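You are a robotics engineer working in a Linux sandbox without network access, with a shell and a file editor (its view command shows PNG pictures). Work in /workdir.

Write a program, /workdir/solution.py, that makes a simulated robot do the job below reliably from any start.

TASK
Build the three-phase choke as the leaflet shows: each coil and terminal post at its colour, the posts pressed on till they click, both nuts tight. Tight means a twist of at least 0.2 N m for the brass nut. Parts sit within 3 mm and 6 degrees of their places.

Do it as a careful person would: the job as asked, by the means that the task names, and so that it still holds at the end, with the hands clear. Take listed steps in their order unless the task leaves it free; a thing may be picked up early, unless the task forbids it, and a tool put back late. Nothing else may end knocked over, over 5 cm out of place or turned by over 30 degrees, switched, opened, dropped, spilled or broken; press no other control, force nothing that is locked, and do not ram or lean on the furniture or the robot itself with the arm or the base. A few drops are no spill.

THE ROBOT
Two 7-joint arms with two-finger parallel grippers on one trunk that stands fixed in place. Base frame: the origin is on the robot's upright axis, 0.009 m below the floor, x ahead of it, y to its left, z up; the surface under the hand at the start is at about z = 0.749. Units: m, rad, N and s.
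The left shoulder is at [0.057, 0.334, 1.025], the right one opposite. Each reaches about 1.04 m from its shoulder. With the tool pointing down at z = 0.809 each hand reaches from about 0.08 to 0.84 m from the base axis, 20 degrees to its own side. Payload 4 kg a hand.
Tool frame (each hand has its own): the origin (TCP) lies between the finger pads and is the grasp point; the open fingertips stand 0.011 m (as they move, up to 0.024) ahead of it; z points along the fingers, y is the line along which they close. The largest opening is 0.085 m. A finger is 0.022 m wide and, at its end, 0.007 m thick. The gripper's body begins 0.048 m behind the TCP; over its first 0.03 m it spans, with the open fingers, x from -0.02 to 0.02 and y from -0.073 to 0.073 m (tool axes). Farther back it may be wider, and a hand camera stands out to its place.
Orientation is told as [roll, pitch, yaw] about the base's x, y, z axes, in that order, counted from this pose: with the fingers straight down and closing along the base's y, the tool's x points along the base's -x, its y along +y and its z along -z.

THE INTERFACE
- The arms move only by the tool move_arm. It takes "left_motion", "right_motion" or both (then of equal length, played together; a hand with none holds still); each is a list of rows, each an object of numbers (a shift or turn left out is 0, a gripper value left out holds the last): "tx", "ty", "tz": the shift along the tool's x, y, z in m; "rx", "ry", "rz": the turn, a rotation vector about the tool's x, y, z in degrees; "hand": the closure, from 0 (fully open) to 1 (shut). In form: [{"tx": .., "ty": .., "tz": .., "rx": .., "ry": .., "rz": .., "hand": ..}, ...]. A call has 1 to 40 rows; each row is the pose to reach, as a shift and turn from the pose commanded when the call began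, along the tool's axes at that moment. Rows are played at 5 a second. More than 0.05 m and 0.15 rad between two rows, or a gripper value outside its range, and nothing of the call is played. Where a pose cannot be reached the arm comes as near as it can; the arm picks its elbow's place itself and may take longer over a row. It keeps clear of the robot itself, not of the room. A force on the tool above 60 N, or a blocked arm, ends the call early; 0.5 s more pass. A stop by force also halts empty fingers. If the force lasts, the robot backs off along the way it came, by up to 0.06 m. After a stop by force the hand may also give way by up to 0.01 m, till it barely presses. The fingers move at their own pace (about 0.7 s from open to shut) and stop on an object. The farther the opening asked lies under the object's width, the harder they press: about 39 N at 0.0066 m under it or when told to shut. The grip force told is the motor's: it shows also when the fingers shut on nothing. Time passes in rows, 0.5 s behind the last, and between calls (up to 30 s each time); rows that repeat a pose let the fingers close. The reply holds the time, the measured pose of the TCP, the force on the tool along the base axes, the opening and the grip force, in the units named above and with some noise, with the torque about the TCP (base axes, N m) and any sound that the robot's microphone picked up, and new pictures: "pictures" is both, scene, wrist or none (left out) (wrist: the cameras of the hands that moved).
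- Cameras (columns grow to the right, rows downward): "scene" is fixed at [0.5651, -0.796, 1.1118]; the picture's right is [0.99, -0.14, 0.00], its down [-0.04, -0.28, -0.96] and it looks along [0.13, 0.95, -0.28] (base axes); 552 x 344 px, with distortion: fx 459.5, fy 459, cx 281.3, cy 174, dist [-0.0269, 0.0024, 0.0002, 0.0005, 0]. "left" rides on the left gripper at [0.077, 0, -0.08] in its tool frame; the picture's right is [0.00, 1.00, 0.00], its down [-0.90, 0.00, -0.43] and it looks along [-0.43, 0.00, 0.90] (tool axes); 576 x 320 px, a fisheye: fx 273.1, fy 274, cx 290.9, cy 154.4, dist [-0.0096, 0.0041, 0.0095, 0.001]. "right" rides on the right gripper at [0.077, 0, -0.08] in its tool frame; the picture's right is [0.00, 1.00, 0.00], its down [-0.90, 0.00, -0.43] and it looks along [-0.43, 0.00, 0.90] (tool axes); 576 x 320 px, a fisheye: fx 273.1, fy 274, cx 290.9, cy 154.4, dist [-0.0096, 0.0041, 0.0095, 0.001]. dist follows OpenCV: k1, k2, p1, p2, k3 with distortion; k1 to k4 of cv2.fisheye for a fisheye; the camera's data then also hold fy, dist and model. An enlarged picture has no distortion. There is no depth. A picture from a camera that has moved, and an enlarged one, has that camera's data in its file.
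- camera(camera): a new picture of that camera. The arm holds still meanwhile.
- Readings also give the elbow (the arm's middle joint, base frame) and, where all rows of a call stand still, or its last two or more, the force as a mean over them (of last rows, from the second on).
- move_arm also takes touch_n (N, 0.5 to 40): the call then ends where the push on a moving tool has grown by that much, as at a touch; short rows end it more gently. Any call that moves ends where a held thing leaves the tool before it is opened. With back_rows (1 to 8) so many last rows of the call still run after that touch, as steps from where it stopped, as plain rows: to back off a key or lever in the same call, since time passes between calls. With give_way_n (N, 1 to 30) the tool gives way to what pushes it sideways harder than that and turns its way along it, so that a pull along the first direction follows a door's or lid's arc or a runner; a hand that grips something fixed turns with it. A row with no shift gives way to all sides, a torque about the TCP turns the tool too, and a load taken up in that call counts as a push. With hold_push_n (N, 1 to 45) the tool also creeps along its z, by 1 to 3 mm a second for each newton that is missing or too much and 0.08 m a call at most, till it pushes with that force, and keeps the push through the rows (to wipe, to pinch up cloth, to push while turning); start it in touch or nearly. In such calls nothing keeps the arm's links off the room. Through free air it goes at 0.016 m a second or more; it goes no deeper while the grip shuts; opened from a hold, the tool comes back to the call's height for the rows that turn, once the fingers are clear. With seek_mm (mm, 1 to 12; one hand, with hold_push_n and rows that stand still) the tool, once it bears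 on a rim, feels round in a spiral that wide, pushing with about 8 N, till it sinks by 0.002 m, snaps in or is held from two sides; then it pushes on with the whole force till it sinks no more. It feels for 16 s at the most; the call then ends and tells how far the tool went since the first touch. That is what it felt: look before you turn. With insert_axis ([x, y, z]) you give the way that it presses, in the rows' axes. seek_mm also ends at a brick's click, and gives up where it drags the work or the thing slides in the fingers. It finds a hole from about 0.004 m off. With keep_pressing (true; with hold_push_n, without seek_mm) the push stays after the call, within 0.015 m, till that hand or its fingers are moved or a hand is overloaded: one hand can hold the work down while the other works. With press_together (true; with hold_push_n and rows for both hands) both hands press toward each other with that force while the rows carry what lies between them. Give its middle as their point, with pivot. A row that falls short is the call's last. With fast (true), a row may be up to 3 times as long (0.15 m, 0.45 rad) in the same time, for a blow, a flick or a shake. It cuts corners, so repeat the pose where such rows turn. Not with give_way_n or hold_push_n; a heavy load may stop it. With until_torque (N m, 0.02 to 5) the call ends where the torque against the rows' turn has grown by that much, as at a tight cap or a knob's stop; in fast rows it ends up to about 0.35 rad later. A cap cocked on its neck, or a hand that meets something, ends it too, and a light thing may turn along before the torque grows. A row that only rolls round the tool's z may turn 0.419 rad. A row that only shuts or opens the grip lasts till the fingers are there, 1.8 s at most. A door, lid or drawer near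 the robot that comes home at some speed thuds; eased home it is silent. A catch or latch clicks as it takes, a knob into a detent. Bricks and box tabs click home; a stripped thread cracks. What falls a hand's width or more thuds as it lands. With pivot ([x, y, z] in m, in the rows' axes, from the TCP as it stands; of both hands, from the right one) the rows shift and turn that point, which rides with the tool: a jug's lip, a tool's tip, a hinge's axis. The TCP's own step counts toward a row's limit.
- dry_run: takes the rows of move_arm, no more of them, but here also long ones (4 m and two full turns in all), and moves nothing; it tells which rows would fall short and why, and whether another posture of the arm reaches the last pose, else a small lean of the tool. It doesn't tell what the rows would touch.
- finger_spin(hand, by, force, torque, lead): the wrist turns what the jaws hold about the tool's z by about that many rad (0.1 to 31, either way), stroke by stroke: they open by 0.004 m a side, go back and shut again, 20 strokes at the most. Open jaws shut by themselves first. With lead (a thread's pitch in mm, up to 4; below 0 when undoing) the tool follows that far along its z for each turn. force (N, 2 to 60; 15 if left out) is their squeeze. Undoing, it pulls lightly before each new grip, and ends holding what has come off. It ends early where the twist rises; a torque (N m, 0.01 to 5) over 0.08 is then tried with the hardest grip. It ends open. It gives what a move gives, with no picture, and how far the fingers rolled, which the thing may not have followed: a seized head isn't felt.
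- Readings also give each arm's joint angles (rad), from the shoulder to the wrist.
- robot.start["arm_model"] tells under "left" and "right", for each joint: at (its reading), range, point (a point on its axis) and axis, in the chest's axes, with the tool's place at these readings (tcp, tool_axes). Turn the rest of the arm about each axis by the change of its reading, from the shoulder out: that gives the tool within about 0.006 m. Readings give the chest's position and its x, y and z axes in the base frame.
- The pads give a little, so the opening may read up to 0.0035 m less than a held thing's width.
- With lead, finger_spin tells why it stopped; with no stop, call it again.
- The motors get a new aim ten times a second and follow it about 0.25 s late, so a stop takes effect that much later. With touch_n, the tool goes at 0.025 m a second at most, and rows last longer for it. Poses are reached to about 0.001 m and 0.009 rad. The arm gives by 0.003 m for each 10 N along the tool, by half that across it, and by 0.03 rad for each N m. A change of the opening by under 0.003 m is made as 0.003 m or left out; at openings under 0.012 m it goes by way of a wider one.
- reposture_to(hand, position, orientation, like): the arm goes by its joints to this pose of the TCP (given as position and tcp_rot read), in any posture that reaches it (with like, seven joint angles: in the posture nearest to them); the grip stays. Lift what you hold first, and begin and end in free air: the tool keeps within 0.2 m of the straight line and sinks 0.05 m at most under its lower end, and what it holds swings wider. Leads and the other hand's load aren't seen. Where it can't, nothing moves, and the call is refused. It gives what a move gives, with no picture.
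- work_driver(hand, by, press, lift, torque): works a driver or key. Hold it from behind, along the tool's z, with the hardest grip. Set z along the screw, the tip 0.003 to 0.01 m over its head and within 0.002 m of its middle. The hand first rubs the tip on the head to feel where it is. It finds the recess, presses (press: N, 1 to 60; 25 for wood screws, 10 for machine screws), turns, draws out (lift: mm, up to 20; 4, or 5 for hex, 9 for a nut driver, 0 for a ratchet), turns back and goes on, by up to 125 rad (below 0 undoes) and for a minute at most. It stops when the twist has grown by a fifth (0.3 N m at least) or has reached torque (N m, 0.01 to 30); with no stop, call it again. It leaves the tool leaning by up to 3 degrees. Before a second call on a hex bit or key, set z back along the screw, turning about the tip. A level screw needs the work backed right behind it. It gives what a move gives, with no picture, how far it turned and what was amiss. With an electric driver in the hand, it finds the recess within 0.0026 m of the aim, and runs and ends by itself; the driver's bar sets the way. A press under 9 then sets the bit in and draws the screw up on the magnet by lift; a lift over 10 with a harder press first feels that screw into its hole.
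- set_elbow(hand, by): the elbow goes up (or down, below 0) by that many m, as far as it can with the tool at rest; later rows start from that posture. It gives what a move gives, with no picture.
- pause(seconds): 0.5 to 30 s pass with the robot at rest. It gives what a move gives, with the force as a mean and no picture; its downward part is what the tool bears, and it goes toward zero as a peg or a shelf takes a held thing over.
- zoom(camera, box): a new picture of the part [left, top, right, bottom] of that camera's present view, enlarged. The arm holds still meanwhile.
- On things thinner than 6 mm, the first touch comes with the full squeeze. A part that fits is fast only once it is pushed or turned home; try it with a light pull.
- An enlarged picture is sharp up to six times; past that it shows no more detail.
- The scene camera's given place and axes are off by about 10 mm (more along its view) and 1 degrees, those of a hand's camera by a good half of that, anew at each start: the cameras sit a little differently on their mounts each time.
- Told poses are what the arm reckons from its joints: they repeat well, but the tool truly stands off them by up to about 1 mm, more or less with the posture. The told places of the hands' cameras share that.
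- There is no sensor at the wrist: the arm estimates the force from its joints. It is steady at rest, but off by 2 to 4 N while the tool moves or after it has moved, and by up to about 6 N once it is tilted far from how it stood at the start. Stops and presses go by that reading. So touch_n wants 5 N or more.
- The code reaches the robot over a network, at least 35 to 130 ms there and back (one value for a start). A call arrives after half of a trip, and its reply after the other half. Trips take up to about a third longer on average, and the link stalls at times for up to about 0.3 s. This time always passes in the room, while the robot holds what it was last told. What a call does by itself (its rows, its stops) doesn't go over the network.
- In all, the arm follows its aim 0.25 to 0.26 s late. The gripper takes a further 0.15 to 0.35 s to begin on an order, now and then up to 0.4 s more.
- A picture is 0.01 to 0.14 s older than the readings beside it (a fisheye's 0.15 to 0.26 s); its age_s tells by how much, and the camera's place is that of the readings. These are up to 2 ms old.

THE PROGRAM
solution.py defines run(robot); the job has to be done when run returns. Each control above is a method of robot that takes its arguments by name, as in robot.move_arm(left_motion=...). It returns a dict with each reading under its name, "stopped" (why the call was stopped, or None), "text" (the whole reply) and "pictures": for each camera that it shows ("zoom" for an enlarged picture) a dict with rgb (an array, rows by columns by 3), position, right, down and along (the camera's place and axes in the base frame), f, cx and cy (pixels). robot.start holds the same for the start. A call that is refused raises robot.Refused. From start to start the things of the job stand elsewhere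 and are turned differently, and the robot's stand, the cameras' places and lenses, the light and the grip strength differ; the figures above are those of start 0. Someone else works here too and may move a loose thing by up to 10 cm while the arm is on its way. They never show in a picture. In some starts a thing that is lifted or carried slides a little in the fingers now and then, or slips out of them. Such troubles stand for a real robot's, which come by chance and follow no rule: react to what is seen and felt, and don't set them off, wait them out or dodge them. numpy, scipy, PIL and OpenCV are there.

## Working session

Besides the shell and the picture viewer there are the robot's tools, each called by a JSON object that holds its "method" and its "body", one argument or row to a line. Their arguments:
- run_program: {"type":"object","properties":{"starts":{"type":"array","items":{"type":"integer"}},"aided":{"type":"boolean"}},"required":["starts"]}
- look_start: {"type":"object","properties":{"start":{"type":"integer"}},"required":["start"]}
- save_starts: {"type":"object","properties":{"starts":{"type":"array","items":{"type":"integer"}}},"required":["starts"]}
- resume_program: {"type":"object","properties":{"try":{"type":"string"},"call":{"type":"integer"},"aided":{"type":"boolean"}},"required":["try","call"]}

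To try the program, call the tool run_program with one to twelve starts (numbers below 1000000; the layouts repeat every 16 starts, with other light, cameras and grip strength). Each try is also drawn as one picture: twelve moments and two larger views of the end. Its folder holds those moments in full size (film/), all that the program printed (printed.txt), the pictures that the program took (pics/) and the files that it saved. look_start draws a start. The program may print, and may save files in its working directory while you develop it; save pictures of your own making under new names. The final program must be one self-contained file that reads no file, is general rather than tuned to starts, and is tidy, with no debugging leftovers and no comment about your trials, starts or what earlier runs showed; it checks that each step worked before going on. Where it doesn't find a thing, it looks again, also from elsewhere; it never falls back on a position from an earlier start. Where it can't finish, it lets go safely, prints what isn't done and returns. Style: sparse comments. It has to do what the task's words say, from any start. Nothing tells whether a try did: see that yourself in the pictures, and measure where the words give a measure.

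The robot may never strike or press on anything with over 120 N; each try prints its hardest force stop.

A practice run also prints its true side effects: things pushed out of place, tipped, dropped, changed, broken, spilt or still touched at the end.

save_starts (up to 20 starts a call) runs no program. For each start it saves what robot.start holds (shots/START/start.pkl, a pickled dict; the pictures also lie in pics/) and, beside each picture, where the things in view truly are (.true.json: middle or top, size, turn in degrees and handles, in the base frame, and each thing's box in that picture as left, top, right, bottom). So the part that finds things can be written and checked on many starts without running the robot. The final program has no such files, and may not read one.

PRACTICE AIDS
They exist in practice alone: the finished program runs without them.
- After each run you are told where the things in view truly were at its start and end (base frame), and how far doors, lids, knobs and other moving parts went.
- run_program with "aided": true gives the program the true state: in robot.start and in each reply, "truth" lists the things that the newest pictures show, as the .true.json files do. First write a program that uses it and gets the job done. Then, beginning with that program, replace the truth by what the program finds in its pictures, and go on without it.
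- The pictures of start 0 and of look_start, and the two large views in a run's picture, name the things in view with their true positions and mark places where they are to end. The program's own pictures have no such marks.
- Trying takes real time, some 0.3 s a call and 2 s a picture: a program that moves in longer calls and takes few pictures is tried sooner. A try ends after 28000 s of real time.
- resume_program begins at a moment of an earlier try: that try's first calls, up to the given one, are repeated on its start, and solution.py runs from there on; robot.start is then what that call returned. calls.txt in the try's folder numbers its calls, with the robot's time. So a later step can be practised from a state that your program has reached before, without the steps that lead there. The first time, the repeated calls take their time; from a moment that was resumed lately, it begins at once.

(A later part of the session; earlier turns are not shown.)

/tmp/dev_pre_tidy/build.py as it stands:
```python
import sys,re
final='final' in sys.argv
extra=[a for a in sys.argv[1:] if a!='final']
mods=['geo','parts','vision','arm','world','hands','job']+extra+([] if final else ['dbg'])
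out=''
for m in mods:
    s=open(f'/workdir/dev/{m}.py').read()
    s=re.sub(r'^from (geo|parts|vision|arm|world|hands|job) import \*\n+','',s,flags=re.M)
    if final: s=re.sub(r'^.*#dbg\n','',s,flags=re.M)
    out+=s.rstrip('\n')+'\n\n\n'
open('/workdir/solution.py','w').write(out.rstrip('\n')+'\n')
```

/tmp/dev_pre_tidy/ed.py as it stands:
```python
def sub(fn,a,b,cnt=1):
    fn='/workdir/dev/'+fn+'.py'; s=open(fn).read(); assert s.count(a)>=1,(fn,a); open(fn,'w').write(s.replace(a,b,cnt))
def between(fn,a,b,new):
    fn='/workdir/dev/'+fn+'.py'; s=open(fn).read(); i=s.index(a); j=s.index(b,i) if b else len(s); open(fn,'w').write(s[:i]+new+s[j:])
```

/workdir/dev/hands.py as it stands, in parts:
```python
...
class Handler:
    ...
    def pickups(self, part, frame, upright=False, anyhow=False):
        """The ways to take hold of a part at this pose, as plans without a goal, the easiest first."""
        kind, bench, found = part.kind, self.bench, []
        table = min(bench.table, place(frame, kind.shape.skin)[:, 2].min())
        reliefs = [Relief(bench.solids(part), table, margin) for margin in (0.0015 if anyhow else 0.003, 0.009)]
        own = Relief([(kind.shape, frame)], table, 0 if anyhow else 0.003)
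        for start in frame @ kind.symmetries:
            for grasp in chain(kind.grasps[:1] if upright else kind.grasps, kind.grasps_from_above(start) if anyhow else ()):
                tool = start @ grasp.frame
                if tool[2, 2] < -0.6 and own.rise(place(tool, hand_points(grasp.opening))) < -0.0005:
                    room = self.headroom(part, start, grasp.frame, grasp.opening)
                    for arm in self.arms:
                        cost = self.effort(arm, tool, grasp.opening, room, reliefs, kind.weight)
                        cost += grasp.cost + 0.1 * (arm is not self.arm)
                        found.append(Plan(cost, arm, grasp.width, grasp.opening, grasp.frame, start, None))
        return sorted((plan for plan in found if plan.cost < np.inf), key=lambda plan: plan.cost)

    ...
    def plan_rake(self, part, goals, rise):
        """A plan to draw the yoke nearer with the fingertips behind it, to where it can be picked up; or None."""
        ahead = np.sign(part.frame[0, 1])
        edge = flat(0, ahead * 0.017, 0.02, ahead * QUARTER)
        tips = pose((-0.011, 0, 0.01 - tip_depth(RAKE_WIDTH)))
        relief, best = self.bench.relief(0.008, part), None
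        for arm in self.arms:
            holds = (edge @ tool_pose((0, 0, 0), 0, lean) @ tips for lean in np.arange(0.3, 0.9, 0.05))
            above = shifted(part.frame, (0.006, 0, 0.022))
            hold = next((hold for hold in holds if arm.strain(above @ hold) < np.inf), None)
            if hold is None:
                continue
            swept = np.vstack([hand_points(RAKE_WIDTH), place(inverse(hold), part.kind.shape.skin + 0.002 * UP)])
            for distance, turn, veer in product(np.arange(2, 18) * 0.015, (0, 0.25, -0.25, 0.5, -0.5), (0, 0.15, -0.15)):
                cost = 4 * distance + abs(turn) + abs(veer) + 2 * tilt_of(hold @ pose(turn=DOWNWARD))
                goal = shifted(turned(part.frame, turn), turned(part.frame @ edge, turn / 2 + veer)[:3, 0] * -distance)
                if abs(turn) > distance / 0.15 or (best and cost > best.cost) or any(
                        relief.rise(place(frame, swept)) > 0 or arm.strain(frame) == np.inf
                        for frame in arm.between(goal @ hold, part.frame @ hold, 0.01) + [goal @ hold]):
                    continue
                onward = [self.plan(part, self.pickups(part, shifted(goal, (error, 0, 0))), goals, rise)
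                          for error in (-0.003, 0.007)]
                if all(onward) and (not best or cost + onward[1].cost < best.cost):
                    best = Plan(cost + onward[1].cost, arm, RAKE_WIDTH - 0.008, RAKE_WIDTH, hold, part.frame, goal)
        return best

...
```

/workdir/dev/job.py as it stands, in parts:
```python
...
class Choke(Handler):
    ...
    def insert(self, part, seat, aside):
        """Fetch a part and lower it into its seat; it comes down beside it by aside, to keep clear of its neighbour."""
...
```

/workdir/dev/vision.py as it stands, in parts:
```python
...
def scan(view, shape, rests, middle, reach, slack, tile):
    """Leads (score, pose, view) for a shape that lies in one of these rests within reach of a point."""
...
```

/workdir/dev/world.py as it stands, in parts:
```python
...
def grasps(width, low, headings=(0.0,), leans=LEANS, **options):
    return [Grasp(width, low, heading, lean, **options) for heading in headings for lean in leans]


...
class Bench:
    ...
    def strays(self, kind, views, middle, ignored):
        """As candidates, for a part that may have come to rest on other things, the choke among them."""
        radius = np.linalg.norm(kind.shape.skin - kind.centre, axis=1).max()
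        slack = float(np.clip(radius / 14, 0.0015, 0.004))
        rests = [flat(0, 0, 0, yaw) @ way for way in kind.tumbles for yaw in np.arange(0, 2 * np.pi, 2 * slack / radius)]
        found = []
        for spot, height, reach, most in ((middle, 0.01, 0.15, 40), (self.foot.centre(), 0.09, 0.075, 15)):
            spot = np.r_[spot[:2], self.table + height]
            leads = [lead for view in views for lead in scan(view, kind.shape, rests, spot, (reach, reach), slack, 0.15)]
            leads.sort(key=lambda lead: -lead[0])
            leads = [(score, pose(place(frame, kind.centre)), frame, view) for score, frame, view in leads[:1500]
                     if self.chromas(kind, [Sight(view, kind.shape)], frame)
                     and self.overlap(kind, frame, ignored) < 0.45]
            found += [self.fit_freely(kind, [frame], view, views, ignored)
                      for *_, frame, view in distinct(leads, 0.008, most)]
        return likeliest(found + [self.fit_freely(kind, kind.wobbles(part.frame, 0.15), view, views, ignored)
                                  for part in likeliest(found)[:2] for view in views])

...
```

```bash
cd /workdir && cat dev/parts.py dev/vision.py
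```

```text
from geo import *

# ---------------------------------------------------------------- the kit, in mm, z = 0 under each part

ROD_X, LEG_X, PIN_X = 85.0, 50.0, 36.0
FLOOR_Z, WALL_Z, LEG_Z, YOKE_Z, BAR_Z, ROD_Z = 4.8, 24.8, 84.8, 104.8, 108.8, 126.0
BAR_LIP, BAR_TOP, PIN_HEIGHT = 8.8, 12.8, 8.0
RACK_FLOOR, RACK_PITCH = 6.0, 44.0


def foot_shape():
    shape = Shape(2.5)
    shape.plate(0.8, FLOOR_Z - 0.4, 98, 42, 4)
    shape.frame(0, 0, FLOOR_Z, 97.6, 41.6, 5, 0.7)
    for side in (-1, 1):
        shape.box(0, side * 17.7, 1, WALL_Z, 70, 1.5)
        shape.box(side * 62.7, 0, 1, 18.8, 1.5, 16)
        for y in (16.2, 19.2):
            shape.line((-66, side * y, WALL_Z), (66, side * y, WALL_Z), 0.4)
        for x in (61.2, 64.2):
            shape.line((side * x, -12, 18.8), (side * x, 12, 18.8), 0.4)
        shape.drum(side * ROD_X, FLOOR_Z, 99, 3.9, 0.7)
        shape.drum(side * ROD_X, 99, ROD_Z - 1.5, 3.8, 0.3)
        shape.ring(side * ROD_X, ROD_Z, 3.0)
    for x in (-LEG_X, 0, LEG_X):
        shape.frame(x, -35, FLOOR_Z + 0.2, 17, 5, 2)
        shape.patch([(x + dx, -35 + dy, FLOOR_Z) for dx in range(-12, 13, 4) for dy in (-2, 2)])
    return shape


def sleeve_shape():
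    shape = Shape(1.5)
    shape.drum(0, 0.4, 97.6, 7.5)
    for z, rim in ((0, 0.4), (98, 97.6)):
        shape.ring(0, z, 4.75)
        shape.ring(0, rim, 7.45)
    shape.patch([(7.5 * np.cos(a), 7.5 * np.sin(a), z) for a in range(7) for z in (40, 60, 80)])
    return shape


def pack_shape():
    shape, half = Shape(2.5), 5
    shape.box(0, 0, 0, 20, 60, half)
    shape.frame(0, 0, 0, 60, half)
    for x in (-LEG_X, 0, LEG_X):
        shape.box(x, 0, 10, 80, 10, half)
        shape.frame(x, 0, 80, 10, half)
    for y in (-half, half):
        for x in (-60, -40, -10, 10, 40, 60):
            shape.line((x, y, 0 if abs(x) == 60 else 20), (x, y, 80), 0.7)
        for side in (-1, 1):
            shape.line((side * 11, y, 20), (side * 39, y, 20), 0.7)
    shape.patch([(x, y, z) for x in (-LEG_X, 0, LEG_X) for y in (-half, half) for z in (35, 55, 75)])
    return shape


def coil_shape():
    shape = Shape(2.0)
    for z, trust in ((0.3, 1), (2, 0.3), (54, 1), (56, 0.6)):
        shape.frame(0, 0, z, 23, 28.1, 5, trust)
    for z in (0.3, 56):
        shape.frame(0, 0, z, 11, 16, 1)
    for z in (15.7, 40.4):
        shape.frame(0, 0, z, 22.6, 27.6, 8, 0.5)
    for (low, high, inset), side in product(((0.3, 2, 0), (1, 55, 0.25), (54, 56, 0)), (-1, 1)):
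        shape.box(side * (17 - inset), 0, low, high, 6 - inset, 24 - 6 * inset)
        shape.box(0, side * (22.05 - inset), low, high, 19 - 6 * inset, 6.05 - inset)
    for i, j in product((-1, 1), repeat=2):
        for x, y in ((22.6, 20.6), (15.6, 27.6)):
            shape.line((i * x, j * y, 18), (i * x, j * y, 38), 0.2)
    shape.patch([point for side in (-1, 1) for t in (-10, 0, 10) for z in (22, 28, 34)
                 for point in ((side * 22.7, t, z), (t, side * 27.7, z))])
    return shape


def yoke_shape():
    shape = Shape(2.0)
    shape.box(0, 0, 0, 20, 60, 15)
    for z in (0, 20):
        shape.frame(0, 0, z, 60, 15)
    for x in (-60, 60):
        for y in (-15, 15):
            shape.line((x, y, 0), (x, y, 20))
    shape.patch([(x, y, z) for x in range(-50, 51, 20) for y, z in ((0, 0), (0, 20), (-15, 10), (15, 10))])
    return shape


def bar_shape():
    shape = Shape(2.0)
    shape.plate(BAR_LIP, BAR_TOP - 0.4, 98, 19, 3)
    shape.frame(0, 0, BAR_TOP, 97.6, 18.6, 4, 0.7)
    shape.frame(0, 0, BAR_LIP, 98, 19, 4, 0.2)
    for side in (-1, 1):
        shape.box(0, side * 17.6, 0, BAR_LIP + 1, 61.5, 1.4)
        shape.line((-60, side * 19, 0), (60, side * 19, 0), 0.2)
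        shape.ring(side * ROD_X, BAR_TOP, 4.87, 0.7)
        shape.ring(side * ROD_X, BAR_LIP, 4.87, 0.7)
    for x in (-PIN_X, 0, PIN_X):
        shape.ring(x, BAR_TOP + 0.15, 13)
        shape.drum(x, BAR_TOP, BAR_TOP + 7, 3, 0.5)
        shape.ring(x, BAR_TOP + PIN_HEIGHT, 2, 0.3)
        shape.patch([(x + 10 * np.cos(a / 2), 10 * np.sin(a / 2), BAR_TOP) for a in range(13)])
    return shape


def nut_shape():
    shape = Shape(1.0)
    shape.drum(0, 5, 15.8, 12.7)
    shape.drum(0, 0.1, 6, 8, 0)
    for z, radius, trust in ((16, 4.5, 1), (15.9, 12.45, 0.7), (5, 12.65, 0.4), (0, 7.95, 0.4), (0, 4.5, 1)):
        shape.ring(0, z, radius, trust)
    shape.patch([(r * np.cos(a), r * np.sin(a), z) for a in range(7) for r, z in ((9, 16), (12.7, 10), (10, 5))])
    return shape


def knurl_shape():
    shape = Shape(0.9)
    shape.drum(0, 5.5, 15.7, 11.8, 0)
    shape.ring(0, 16, 4.54, 0.5)
    for z, radii, trust in ((15.9, (12.86, 11.97), 1), (5, (13.06, 12.17), 0.5)):
        corners = [(radii[k % 2] * np.cos(k * np.pi / 24), radii[k % 2] * np.sin(k * np.pi / 24), z) for k in range(49)]
        for a, b in zip(corners, corners[1:]):
            shape.line(a, b, trust)
    return shape


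def post_shape(on_disc=False):
    shape = Shape(1.0)
    if on_disc:
        shape.ring(0, 0.15, 13)
    shape.drum(0, 0.5, 18.25, 10.03)
    shape.drum(0, 18, 19.9, 8.7, 0)
    shape.drum(0, 20, 27.5, 2.52, 0.7)
    shape.drum(0, 27, 30, 1.5, 0)
    for z, radius, trust in ((0.5, 10.03, 1), (18.25, 10, 0.7), (20.07, 8.8, 0.6)):
        shape.ring(0, z, radius, trust)
    shape.patch([(r * np.cos(a / 2), r * np.sin(a / 2), z)
                 for a in range(13) for r, z in ((10, 6), (10, 14), (6.5, 20))])
    return shape


def rod_top_shape():
    shape = Shape(0.8)
    shape.drum(0, -14, -1.5, 3.85, 0.4)
    shape.ring(0, 0, 3)
    return shape


def leg_top_shape():
    shape = Shape(1.2)
    shape.box(0, 0, -12, 0, 10, 15)
    shape.frame(0, 0, 0, 10, 15)
    for x, y in product((-10, 10), (-15, 15)):
        shape.line((x, y, -12), (x, y, 0), 0.5)
    return shape


def pin_top_shape():
    shape = Shape(1.0)
    shape.drum(0, -PIN_HEIGHT - 1, -PIN_HEIGHT, 13, 0)
    shape.drum(0, -PIN_HEIGHT, -1, 3, 0.5)
    shape.ring(0, 0.15 - PIN_HEIGHT, 13)
    return shape


def block_shape(half_x, half_y, height):
    shape = Shape(4.0)
    shape.plate(0, height, half_x, half_y, 3)
    shape.frame(0, 0, height, half_x, half_y, 6)
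    return shape


def rack_shape():
    shape = block_shape(70, 62.4, 20)
    for y in (-RACK_PITCH, 0, RACK_PITCH):
        shape.include(pack_shape(), (0, y, RACK_FLOOR))
    return shape


def tip_depth(width):
    """How far the fingertips stand ahead of the TCP at this opening."""
    return np.sqrt(0.05715 ** 2 - (width / 2 - 0.0057) ** 2) - 0.03267


def pads_shape(width):
    """The outline that the two finger pads show to the hand's own camera."""
    shape = Shape(1.2)
    tip, corner = tip_depth(width) / MM, 5.07
    for side in (-1, 1):
        y = side * (width / MM + 0.15) / 2
        shape.line((-11, y, tip - 36.5), (-11, y, tip - corner))
        shape.line((corner - 11, y, tip), (11 - corner, y, tip))
        for way, first in ((-1, 5), (1, 50)):
            angle = np.radians(np.arange(first, 90, 12.0))
            cos, sin = np.cos(angle), np.sin(angle)
            shape.add(np.c_[way * (11 - corner + corner * cos), 0 * cos + y, tip - corner + corner * sin],
                      np.c_[-way * sin, 0 * cos, cos], 1.0)
        angle = np.arctan2(65, 77 + tip)
        x, z = 11 - corner + corner * np.cos(angle), tip - corner + corner * np.sin(angle)
        shape.line((x, y + side * 1.5, z), (x, y + side * 6, z))
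        shape.line((11, y + side * 6.55, tip - corner - 4), (11, y + side * 6.55, tip - corner))
        shape.line((-11, y + side * 0.7, tip - 37.5), (-11, y + side * 3.5, tip - 37.5))
    return shape


@lru_cache(None)
def hand_shape(width, camera=False):
    """Boxes round the fingers and the gripper's body, in the tool frame."""
    shape = Shape()
    tip, gap = tip_depth(width) / MM, width / MM / 2
    for side in (-1, 1):
        shape.box(0, side * (gap + 3.5), tip - 38, tip, 11, 3.5)
        shape.box(0, side * (gap + 9), tip - 20, tip - 5, 7.5, 3)
        shape.box(0, side * (gap + 11), tip - 40, tip - 20, 7.5, 5)
        shape.box(0, side * (gap + 12), tip - 55, tip - 37, 19.5, 11)
        shape.box(0, side * (gap + 16), -50, tip - 49, 19.5, 17)
    shape.box(0, 0, -90, -48, 20, 58 + 0.36 * gap)
    if camera:
        shape.box(83, 0, -118, -80, 19, 14)
    shape.box(0, 0, -118, -88, 53, 12)
    shape.drum(0, -135, -72, 39, 0)
    shape.drum(0, -300, -135, 55, 0)
    return shape


def hand_points(width):
    return hand_shape(round(width, 3), True).skin
from parts import *

# ---------------------------------------------------------------- seeing

DIRECTIONS = 12


class View:
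    """An enlarged (pinhole) picture of a hand camera, with the pose and opening of that hand."""

    def __init__(self, picture, tool, mount, width):
        self.f, self.centre = float(picture["f"]), np.array([picture["cx"], picture["cy"]], float)
        self.tool, self.camera, self.width = tool, tool @ mount, width
        self.hand = hand_shape(round(width, 3))
        self.image = cv2.GaussianBlur(np.asarray(picture["rgb"], np.float32), (0, 0), 1.0)
        self.size = np.array(self.image.shape[1::-1])
        self.noise = max(float(np.median(np.hypot(*self.slopes()).max(2))) / 8, 0.35)
        self.maps = {}

    def slopes(self):
        return [cv2.Sobel(self.image, cv2.CV_32F, *order) for order in ((1, 0), (0, 1))]

    def project(self, points):
        return points[..., :2] / np.maximum(points[..., 2:], 0.01) * self.f + self.centre

    def shows(self, pixels, border=3):
        return ((pixels > border) & (pixels < self.size - 1 - border)).all(-1)

    @cached_property
    def edge_distances(self):
        """For each direction: how far each pixel lies from an edge, in quarter pixels."""
        dx, dy = self.slopes()
        level = 64 * min(self.noise, 1.1)
        edges = cv2.Canny(np.int16(8 * dx), np.int16(8 * dy), 2.2 * level, 4 * level, L2gradient=True) > 0
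        doubled = 2 * dx * dy, dx * dx - dy * dy
        angle = 0.5 * np.arctan2(*(cv2.GaussianBlur(part.sum(2), (0, 0), 1.5) for part in doubled))
        distances = []
        for k in range(DIRECTIONS):
            chosen = np.ones(edges.shape, np.uint8)
            chosen[edges] = np.abs(wrap(angle[edges] - k * np.pi / DIRECTIONS, np.pi)) > 0.38
            distances.append(np.minimum(4 * cv2.distanceTransform(chosen, cv2.DIST_L2, 3) + 0.5, 255).astype(np.uint8))
        return distances

    def edge_map(self, slack):
        """For each direction, in percent: how near an edge each pixel lies, less what clutter would give by chance."""
        slack = 1.4 ** round(np.log(np.clip(slack, 1.4, 30)) / np.log(1.4))
        if slack not in self.maps:
            maps = np.zeros((DIRECTIONS, *self.image.shape[:2]), np.int8)
            span = int(10 * slack) | 1
            nearness = np.float32(100 * np.maximum(1 - (np.arange(256) / (4 * 1.8 * slack)) ** 2, 0))
            for k, distance in enumerate(self.edge_distances):
                near = cv2.LUT(distance, nearness)
                maps[k, 1:-1, 1:-1] = np.rint(near - 0.8 * np.maximum(cv2.blur(near, (span, span)) - 35, 0))[1:-1, 1:-1]
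            self.maps = {**dict(list(self.maps.items())[-2:]), slack: maps}
        return self.maps[slack]


class Sight:
    """One shape in one view. Its poses are in the parent frame; others are (shape, base pose) that may hide it."""

    def __init__(self, view, shape, parent=None, others=(), behind_hand=True):
        self.view, self.shape = view, shape
        self.to_camera = inverse(view.camera) @ (np.eye(4) if parent is None else parent)
        others = list(others) + ([(view.hand, view.tool)] if behind_hand else [])
        self.others = [(other, inverse(frame) @ view.camera) for other, frame in others]

    def visible(self, frame, points, clip=True):
        in_camera = self.to_camera @ frame
        eye, seen = inverse(in_camera)[:3, 3], place(in_camera, points)
        index = np.nonzero(~self.shape.hides(eye, points))[0]
        if not clip:
            return index
        grazing = self.shape.hides(eye, points[index] + 0.01 * unit(eye - points[index]), 0.5 * MM)
        index = index[self.view.shows(self.view.project(seen[index])) & ~grazing]
        for other, from_camera in self.others:
            if len(index):
                nearer = seen[index] - 0.002 * unit(seen[index])
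                index = index[~other.hides(from_camera[:3, 3], place(from_camera, nearer), 0.7 * MM)]
        return index

    def outline(self, frame, most, clip=True):
        """Visible edge samples: their places in the camera frame, normals in the picture and weights."""
        in_camera = self.to_camera @ frame
        points = self.shape.edge_points(inverse(in_camera)[:3, 3])
        index = self.visible(frame, points, clip)
        if len(index) > most:
            index = index[np.linspace(0, len(index) - 1, most).astype(int)]
        seen = place(in_camera, points[index])
        along = self.shape.tangents[index] @ in_camera[:3, :3].T
        across = unit(along[:, :2] * seen[:, 2:] - seen[:, :2] * along[:, 2:])[:, ::-1] * (-1, 1)
        return seen, across, self.shape.trust[index] * np.linalg.norm(np.cross(along, unit(seen)), axis=1)

    def exposure(self, frame):
        """The share of the shape's near side that this view shows."""
        eye = inverse(self.to_camera @ frame)[:3, 3]
        points = self.shape.edge_points(eye)
        return len(self.visible(frame, points)) / max(1, (~self.shape.hides(eye, points)).sum())

    def agreement(self, frame, shifts, slack, most=70, clip=True):
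        """How well picture edges follow the outline, for each shift of the frame; 1 is all along."""
        seen, across, weight = self.outline(frame, most, clip)
        if len(seen) < 12:
            return np.zeros(len(shifts))
        view = self.view
        maps = view.edge_map(slack * view.f / max(seen[:, 2].mean(), 0.05))
        direction = np.round(np.arctan2(across[:, 1], across[:, 0]) * DIRECTIONS / np.pi).astype(int) % DIRECTIONS
        seen, shifts = seen.astype(np.float32), (shifts @ self.to_camera[:3, :3].T).astype(np.float32)
        scale = np.float32(view.f) / np.maximum(seen[:, 2] + shifts[:, 2:], np.float32(0.01))
        u, v = (np.clip((seen[:, k] + shifts[:, k, None]) * scale + np.float32(view.centre[k] + 0.5),
                        0, int(view.size[k]) - 1).astype(np.int32) for k in (0, 1))
        return maps.take((direction * view.size[1] + v) * view.size[0] + u) @ weight / (100 * weight.sum())

    def edges_near(self, frame, window):
        """The picture edge next to each outline sample, to a fraction of a pixel."""
        seen, across, weight = self.outline(frame, 450)
        if not len(seen):
            return seen, across, across, weight
        view = self.view
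        pixels = view.project(seen)
        reach = max(2.0, window * view.f / seen[:, 2].mean())
        steps = np.arange(-np.ceil(reach) - 1, np.ceil(reach) + 1.1, 0.5)
        lines = pixels[:, None] + across[:, None] * steps[:, None]
        profile = 0
        for aside in (-2, 0, 2):
            grid = (lines + aside * (across[:, ::-1] * (-1, 1))[:, None]).astype(np.float32)
            profile += cv2.remap(view.image, grid, None, cv2.INTER_LINEAR, borderMode=cv2.BORDER_REPLICATE) / 3
        slope = np.linalg.norm(profile[:, 2:] - profile[:, :-2], axis=2)
        before, at, after = slope[:, :-2], slope[:, 1:-1], slope[:, 2:]
        peaks = (at >= before) & (at > after) & (at > 2.2 * min(view.noise, 1.1))
        merit = peaks * np.sqrt(at) * np.exp(-(steps[2:-2] / reach) ** 2)
        best = (np.arange(len(seen)), merit.argmax(1))
        bend = np.minimum(before[best] - 2 * at[best] + after[best], -1e-6)
        offset = steps[2:-2][best[1]] + 0.25 * (before[best] - after[best]) / bend
        found = merit[best] > 0
        weight = weight * np.minimum(at[best] / 6, 1)
        return seen[found], (pixels + across * offset[:, None])[found], across[found], weight[found]

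    def colour(self, frame, patch=0):
        """A patch's colour and its breadth in pixels, or None."""
        points = self.shape.patches[patch]
        index = self.visible(frame, points)
        if len(index) < 2:
            return None
        pixels = np.int32(np.round(self.view.project(place(self.to_camera @ frame, points[index]))))
        return np.median(self.view.image[pixels[:, 1], pixels[:, 0]], axis=0), min(cv2.minAreaRect(pixels)[1]) + 0.5


def refine(sights, frame, spread, prior, windows):
    """Fit a pose to the picture edges. Spread is how far (m, rad; parent axes) it may lie from the prior."""
    prior = frame if prior is None else prior
    stiffness = 1 / np.square(spread)
    for window in windows:
        matches = []
        for sight in sights:
            seen, pixels, across, weight = sight.edges_near(frame, window * MM)
            if len(seen) > 5:
                matches.append((sight, place(inverse(sight.to_camera @ frame), seen), pixels, across, weight))
        for _ in range(4):
            normal = np.diag(stiffness)
            pull = -stiffness * np.r_[frame[:3, 3] - prior[:3, 3], turn_of(frame @ inverse(prior))]
            for sight, points, pixels, across, weight in matches:
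                seen = place(sight.to_camera @ frame, points)
                scale = sight.view.f / seen[:, 2]
                error = ((sight.view.project(seen) - pixels) * across).sum(1)
                by_shift = np.c_[across, -(across * seen[:, :2]).sum(1) / seen[:, 2]] * scale[:, None]
                by_shift = by_shift @ sight.to_camera[:3, :3]
                slope = np.c_[by_shift, np.cross(points @ frame[:3, :3].T, by_shift)]
                tolerance = np.maximum(0.4 * window * MM * scale, 0.6)
                weight = weight / (1 + (error / tolerance) ** 2) * min(1, 120 / len(seen)) / 0.6 ** 2
                normal += slope.T @ (slope * weight[:, None])
                pull -= slope.T @ (weight * error)
            step = np.linalg.solve(normal, pull)
            frame = pose(frame[:3, 3] + step[:3], pose(turn=step[3:])[:3, :3] @ frame[:3, :3])
    return frame


def quality(sights, frame):
    shares = np.array([sight.exposure(frame) for sight in sights])
    scores = [sight.agreement(frame, np.zeros((1, 3)), 0.4 * MM, 400)[0] for sight in sights]
    return float(shares @ scores / max(shares.sum(), 0.12))


def lattice(reach, step):
    """Shifts on a grid that spans this far each way along x, y and z."""
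    axes = [np.arange(-round(r / step), round(r / step) + 1) * step for r in reach]
    return np.stack(np.meshgrid(*axes, indexing="ij"), -1).reshape(-1, 3)


def best_fit(sights, frames, shifts, slack, spread, prior=None, tries=4, windows=(2.5, 1.5, 0.8, 0.5)):
    """Search every frame at every shift, refine the likeliest, and give the best (quality, pose)."""
    leads = []
    for frame in frames:
        scores = sum(sight.agreement(frame, shifts, slack) for sight in sights)
        for _ in range(2 if len(frames) > 1 else tries):
            best = scores.argmax()
            leads.append((scores[best], shifted(frame, shifts[best])))
            scores = np.where(np.linalg.norm(shifts - shifts[best], axis=1) < 3 * slack, -1, scores)
    leads.sort(key=lambda lead: -lead[0])
    fits = [refine(sights, frame, spread, prior, windows) for _, frame in leads[:tries]]
    return max(((quality(sights, frame), frame) for frame in fits), key=lambda fit: fit[0])


def fit_mount(views):
    """The camera's true pose in the tool frame, from pictures of the finger pads. Gives (quality, mount)."""
    sights = [Sight(view, pads_shape(view.width), view.tool, behind_hand=False) for view in views]
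    spread = (0.01, 0.01, 0.01, 0.012, 0.012, 0.012)
    score, error = best_fit(sights, [np.eye(4)], lattice((0.018,) * 3, 0.0012), 0.0009, spread, np.eye(4), 6)
    error = refine(sights, error, spread, np.eye(4), (0.6, 0.4, 0.3))
    return score, inverse(error) @ inverse(views[0].tool) @ views[0].camera


def scan(view, shape, rests, middle, reach, slack, tile):
    """Leads (score, pose, view) for a shape that lies in one of these rests within reach of a point."""
    sight, leads = Sight(view, shape), []
    shifts = lattice((tile / 2, tile / 2, 0), 1.4 * slack)
    for offset in product(*(np.arange(tile / 2 - span, span, tile) for span in reach), [0]):
        centre = middle + offset
        if not view.shows(view.project(place(sight.to_camera, centre)), -40):
            continue
        for rest in rests:
            frame = shifted(rest, centre)
            scores = sight.agreement(frame, shifts, slack, 60, clip=False)
            for _ in range(3):
                best = scores.argmax()
                if scores[best] < 0.35:
                    break
                leads.append((scores[best], shifted(frame, shifts[best]), view))
                scores[np.linalg.norm(shifts - shifts[best], axis=1) < 0.012] = 0
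    return leads


def distinct(leads, gap, most):
    """The best of the leads (score, pose, ...) that lie at least gap apart."""
    kept = []
    for lead in sorted(leads, key=lambda lead: -lead[0]):
        if len(kept) < most and all(length(lead[1][:3, 3] - other[1][:3, 3]) > gap for other in kept):
            kept.append(lead)
    return kept


def tint(sights, frame, patch=0, narrowest=0):
    """A patch's chroma as a complex number, and its brightness against the picture's. None where no view shows it."""
    chromas, weights, brightness = [], [], []
    for sight in sights:
        seen = sight.colour(frame, patch)
        if seen and seen[1] > narrowest:
            (red, green, blue), breadth = seen
            chromas.append(complex(red - (green + blue) / 2, 0.866 * (green - blue)) / max(red, green, blue, 20))
            weights.append(breadth ** 3)
            brightness.append(max(red, green, blue) / np.median(sight.view.image[::8, ::8].max(2)))
    return (np.average(chromas, weights=weights), min(brightness)) if chromas else None
```

```bash
cd /workdir && diff <(cat /tmp/a_old.txt /tmp/b_old.txt | sed -E 's/^([0-9]+) [0-9]+s/\1/') <(cat /tmp/a.txt /tmp/b.txt| sed -E 's/^([0-9]+) [0-9]+s/\1/') | wc -l
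cat > /tmp/wrap2.py <<'EOF'
import sys; sys.path.insert(0,'/workdir/dev')
from ed import sub
sub('world','''@ way for way in kind.tumbles for yaw in''','''@ way
                 for way in kind.tumbles for yaw in''')
sub('world','''            spot = np.r_[spot[:2], self.table + height]
            leads = [lead for view in views for lead in scan(view, kind.shape, rests, spot, (reach, reach), slack, 0.15)]''',
'''            spot = np.r_[spot[:2], self.table + height]
            leads = [lead for view in views for lead in scan(view, kind.shape, rests, spot, (reach,) * 2, slack, 0.15)]''')
sub('hands','''        for start in frame @ kind.symmetries:
            for grasp in chain(kind.grasps[:1] if upright else kind.grasps, kind''','''        usual = kind.grasps[:1] if upright else kind.grasps
        for start in frame @ kind.symmetries:
            for grasp in chain(usual, kind''')
sub('hands','''            for distance, turn, veer in product(np.arange(2, 18) * 0.015, (0, 0.25, -0.25, 0.5, -0.5), (0, 0.15, -0.15)):''',
'''            strokes = product(np.arange(2, 18) * 0.015, (0, 0.25, -0.25, 0.5, -0.5), (0, 0.15, -0.15))
            for distance, turn, veer in strokes:''')
EOF
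python3 /tmp/wrap2.py && python3 dev/build.py && export OMP_NUM_THREADS=1 OPENBLAS_NUM_THREADS=1 && (python3 dev/dry.py 0 | cut -c1-150 & python3 dev/dry.py 13 | cut -c1-150; wait); cat dev/srch.py | head -40; cat dev/cases.py | head -30
```

```text
0
0 24s rows 3170: move clamp bar [  5.2 -59.8   0. ] [0 0 0] | cbar L0.48 | move foot [ -7.2 -39.6   0. ] [   0    0 -300] | sslee L0.75 | sslee L0.86 
13 37s rows 2525: move clamp bar [-92.8 -37.3   0. ] [   0    0 -250] | cbar L0.57 | move foot [0. 0. 0.] [   0    0 -400] | sslee L0.49 | sslee L0.85
"""Offline replay of logged narrow searches."""
import sys,glob,pickle,json,time,importlib.util,cv2,numpy as np
sys.path[:0]=['/workdir/dev','/workdir']
from mont import mont
spec=importlib.util.spec_from_file_location('S','/workdir/solution.py'); S=importlib.util.module_from_spec(spec); spec.loader.exec_module(S)
globals().update({k:v for k,v in vars(S).items() if not k.startswith('__')})
S.note=lambda *a:None
KINDS={k.name:k for k in(FOOT,BAR,YOKE,COIL,PACK,SLEEVE,NUT,POST)}
def picture(fn):
    d=json.load(open(fn[:-4]+'.json')); d['rgb']=cv2.imread(fn)[...,::-1].copy(); return d
_idx={}
def load(fn):
    d=fn.rsplit('/',1)[0]; st=pickle.load(open(fn,'rb')); c=int(fn[-8:-4])
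    if d not in _idx: _idx[d]=[(json.load(open(j)),j[:-5]+'.png') for j in glob.glob(d+'/pics/*zoom.json')]
    b=Bench(); b.table,b.spread=st['table'],st['spread']
    for n,f,ch,col,built in st['parts']:
        p=Part(KINDS[n],f,ch,1); p.colours,p.built=col,built; b.parts.append(p)
    b.holders={KINDS[n]:(block_shape(45,18,23.7) if n=='sleeve' else block_shape(70,62.4,20),f) for n,f in st['holders'].items()}
    views=[]
    for ff,cen,tool,cam,w in st['views']:
        cand=[(abs(int(f.split('/')[-1][:-9])-c*1.1),f) for p,f in _idx[d] if abs(p['f']-ff)+abs(p['cx']-cen[0])+abs(p['cy']-cen[1])<.3 and length(cam[:3,3]-p['position'])<.02]
        views.append(View(picture(min(cand)[1]),tool,inverse(tool)@cam,w))
    return b,b.parts[st['index']],views
def bgr(view): return np.clip(view.image[...,::-1],0,255).astype(np.uint8).copy()
def draw(img,sight,frame,col=(0,255,0)):
    for p in sight.view.project(sight.outline(frame,2000)[0]): cv2.circle(img,(int(round(p[0])),int(round(p[1]))),1,col,-1)
ALL=sorted(glob.glob('/workdir/runs/*/search*.pkl'))
if __name__=='__main__':
    for k,fn in enumerate(ALL):
        st=pickle.load(open(fn,'rb')); p=st['parts'][st['index']]
        print(k,fn[14:-4].replace('/search',':'),p[0],np.round(p[1][:3,3],2),end=' | ')
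"""python3 dev/cases.py find|plan files-or-indices : offline search of logged drops, then dry planning from what was found."""
import sys; sys.path.insert(0,'/workdir/dev')
import srch
mode,args=sys.argv[1],[a for a in sys.argv[2:] if a!='-v']
if mode=='plan':
    import dry
    for k,v in vars(dry.S).items():
        if not k.startswith('__'): setattr(srch,k,v)
    srch.KINDS={n:getattr(dry.S,n.split()[-1].upper()) for n in srch.KINDS}
from srch import *
for a in args:
    fn=ALL[int(a)] if a.isdigit() else f"/workdir/runs/{a.split(':')[0]}/search{int(a.split(':')[1]):04d}.pkl"
    b,p,v=load(fn); t=time.time(); out=fn[:-4]+'.found'
    for o in b.parts: o.lost=not o.built and place(o.frame,o.kind.shape.skin)[:,2].min()>b.table+.03
    if mode=='find':
        p.lost=True; f=b.candidates(p.kind,v,p.centre(),(.15,.15),[p],True)
        if not any(o.likeness(p.colours[0])>.82 for o in f): f=likeliest(f+b.strays(p.kind,v,p.centre(),[p]))
        f.sort(key=lambda o:-o.likeness(p.colours[0]))
        print(a,p,f'{time.time()-t:.0f}s',*(f"| {o.score:.2f}{'P'*o.propped} {np.round((o.centre()-UP*b.table)*1e3).astype(int)}" for o in f[:3]),flush=True)
        if f: pickle.dump((f[0].frame,f[0].propped),open(out,'wb'))
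    else:
        st=int(fn.split('start')[1].split('/')[0])%16; m=dry.Mock(st); c=dry.Dry(m); m.c=c; c.st=st; c.survey(); c.bench=b
        b.far_edge=max(place(f,s.skin)[:,0].max() for s,f in b.solids()); b.reserved=[(block_shape(113,68,ROD_Z),b.foot.frame)]
        b.put(p,*pickle.load(open(out,'rb'))); p.built=False; L=dry.LOG; L.clear()
        s=[s for s in c.leaflet() if s[1]==c.build_in and s[2].kind is p.kind and (s[2] is p or p.kind.looks!='coloured')][0 if p.kind.looks=='coloured' else sum(o.built for o in b.of(p.kind))]
        try: c.build_in(p,*s[3:])
        except Trouble as e: L.append('TROUBLE '+str(e))
        print(a,f'{time.time()-t:.0f}s:',' | '.join(l for k,l in enumerate(L) if not(k and l==L[k-1] and 'UNR' in l))[:9999 if dry.V else 170],flush=True)
```

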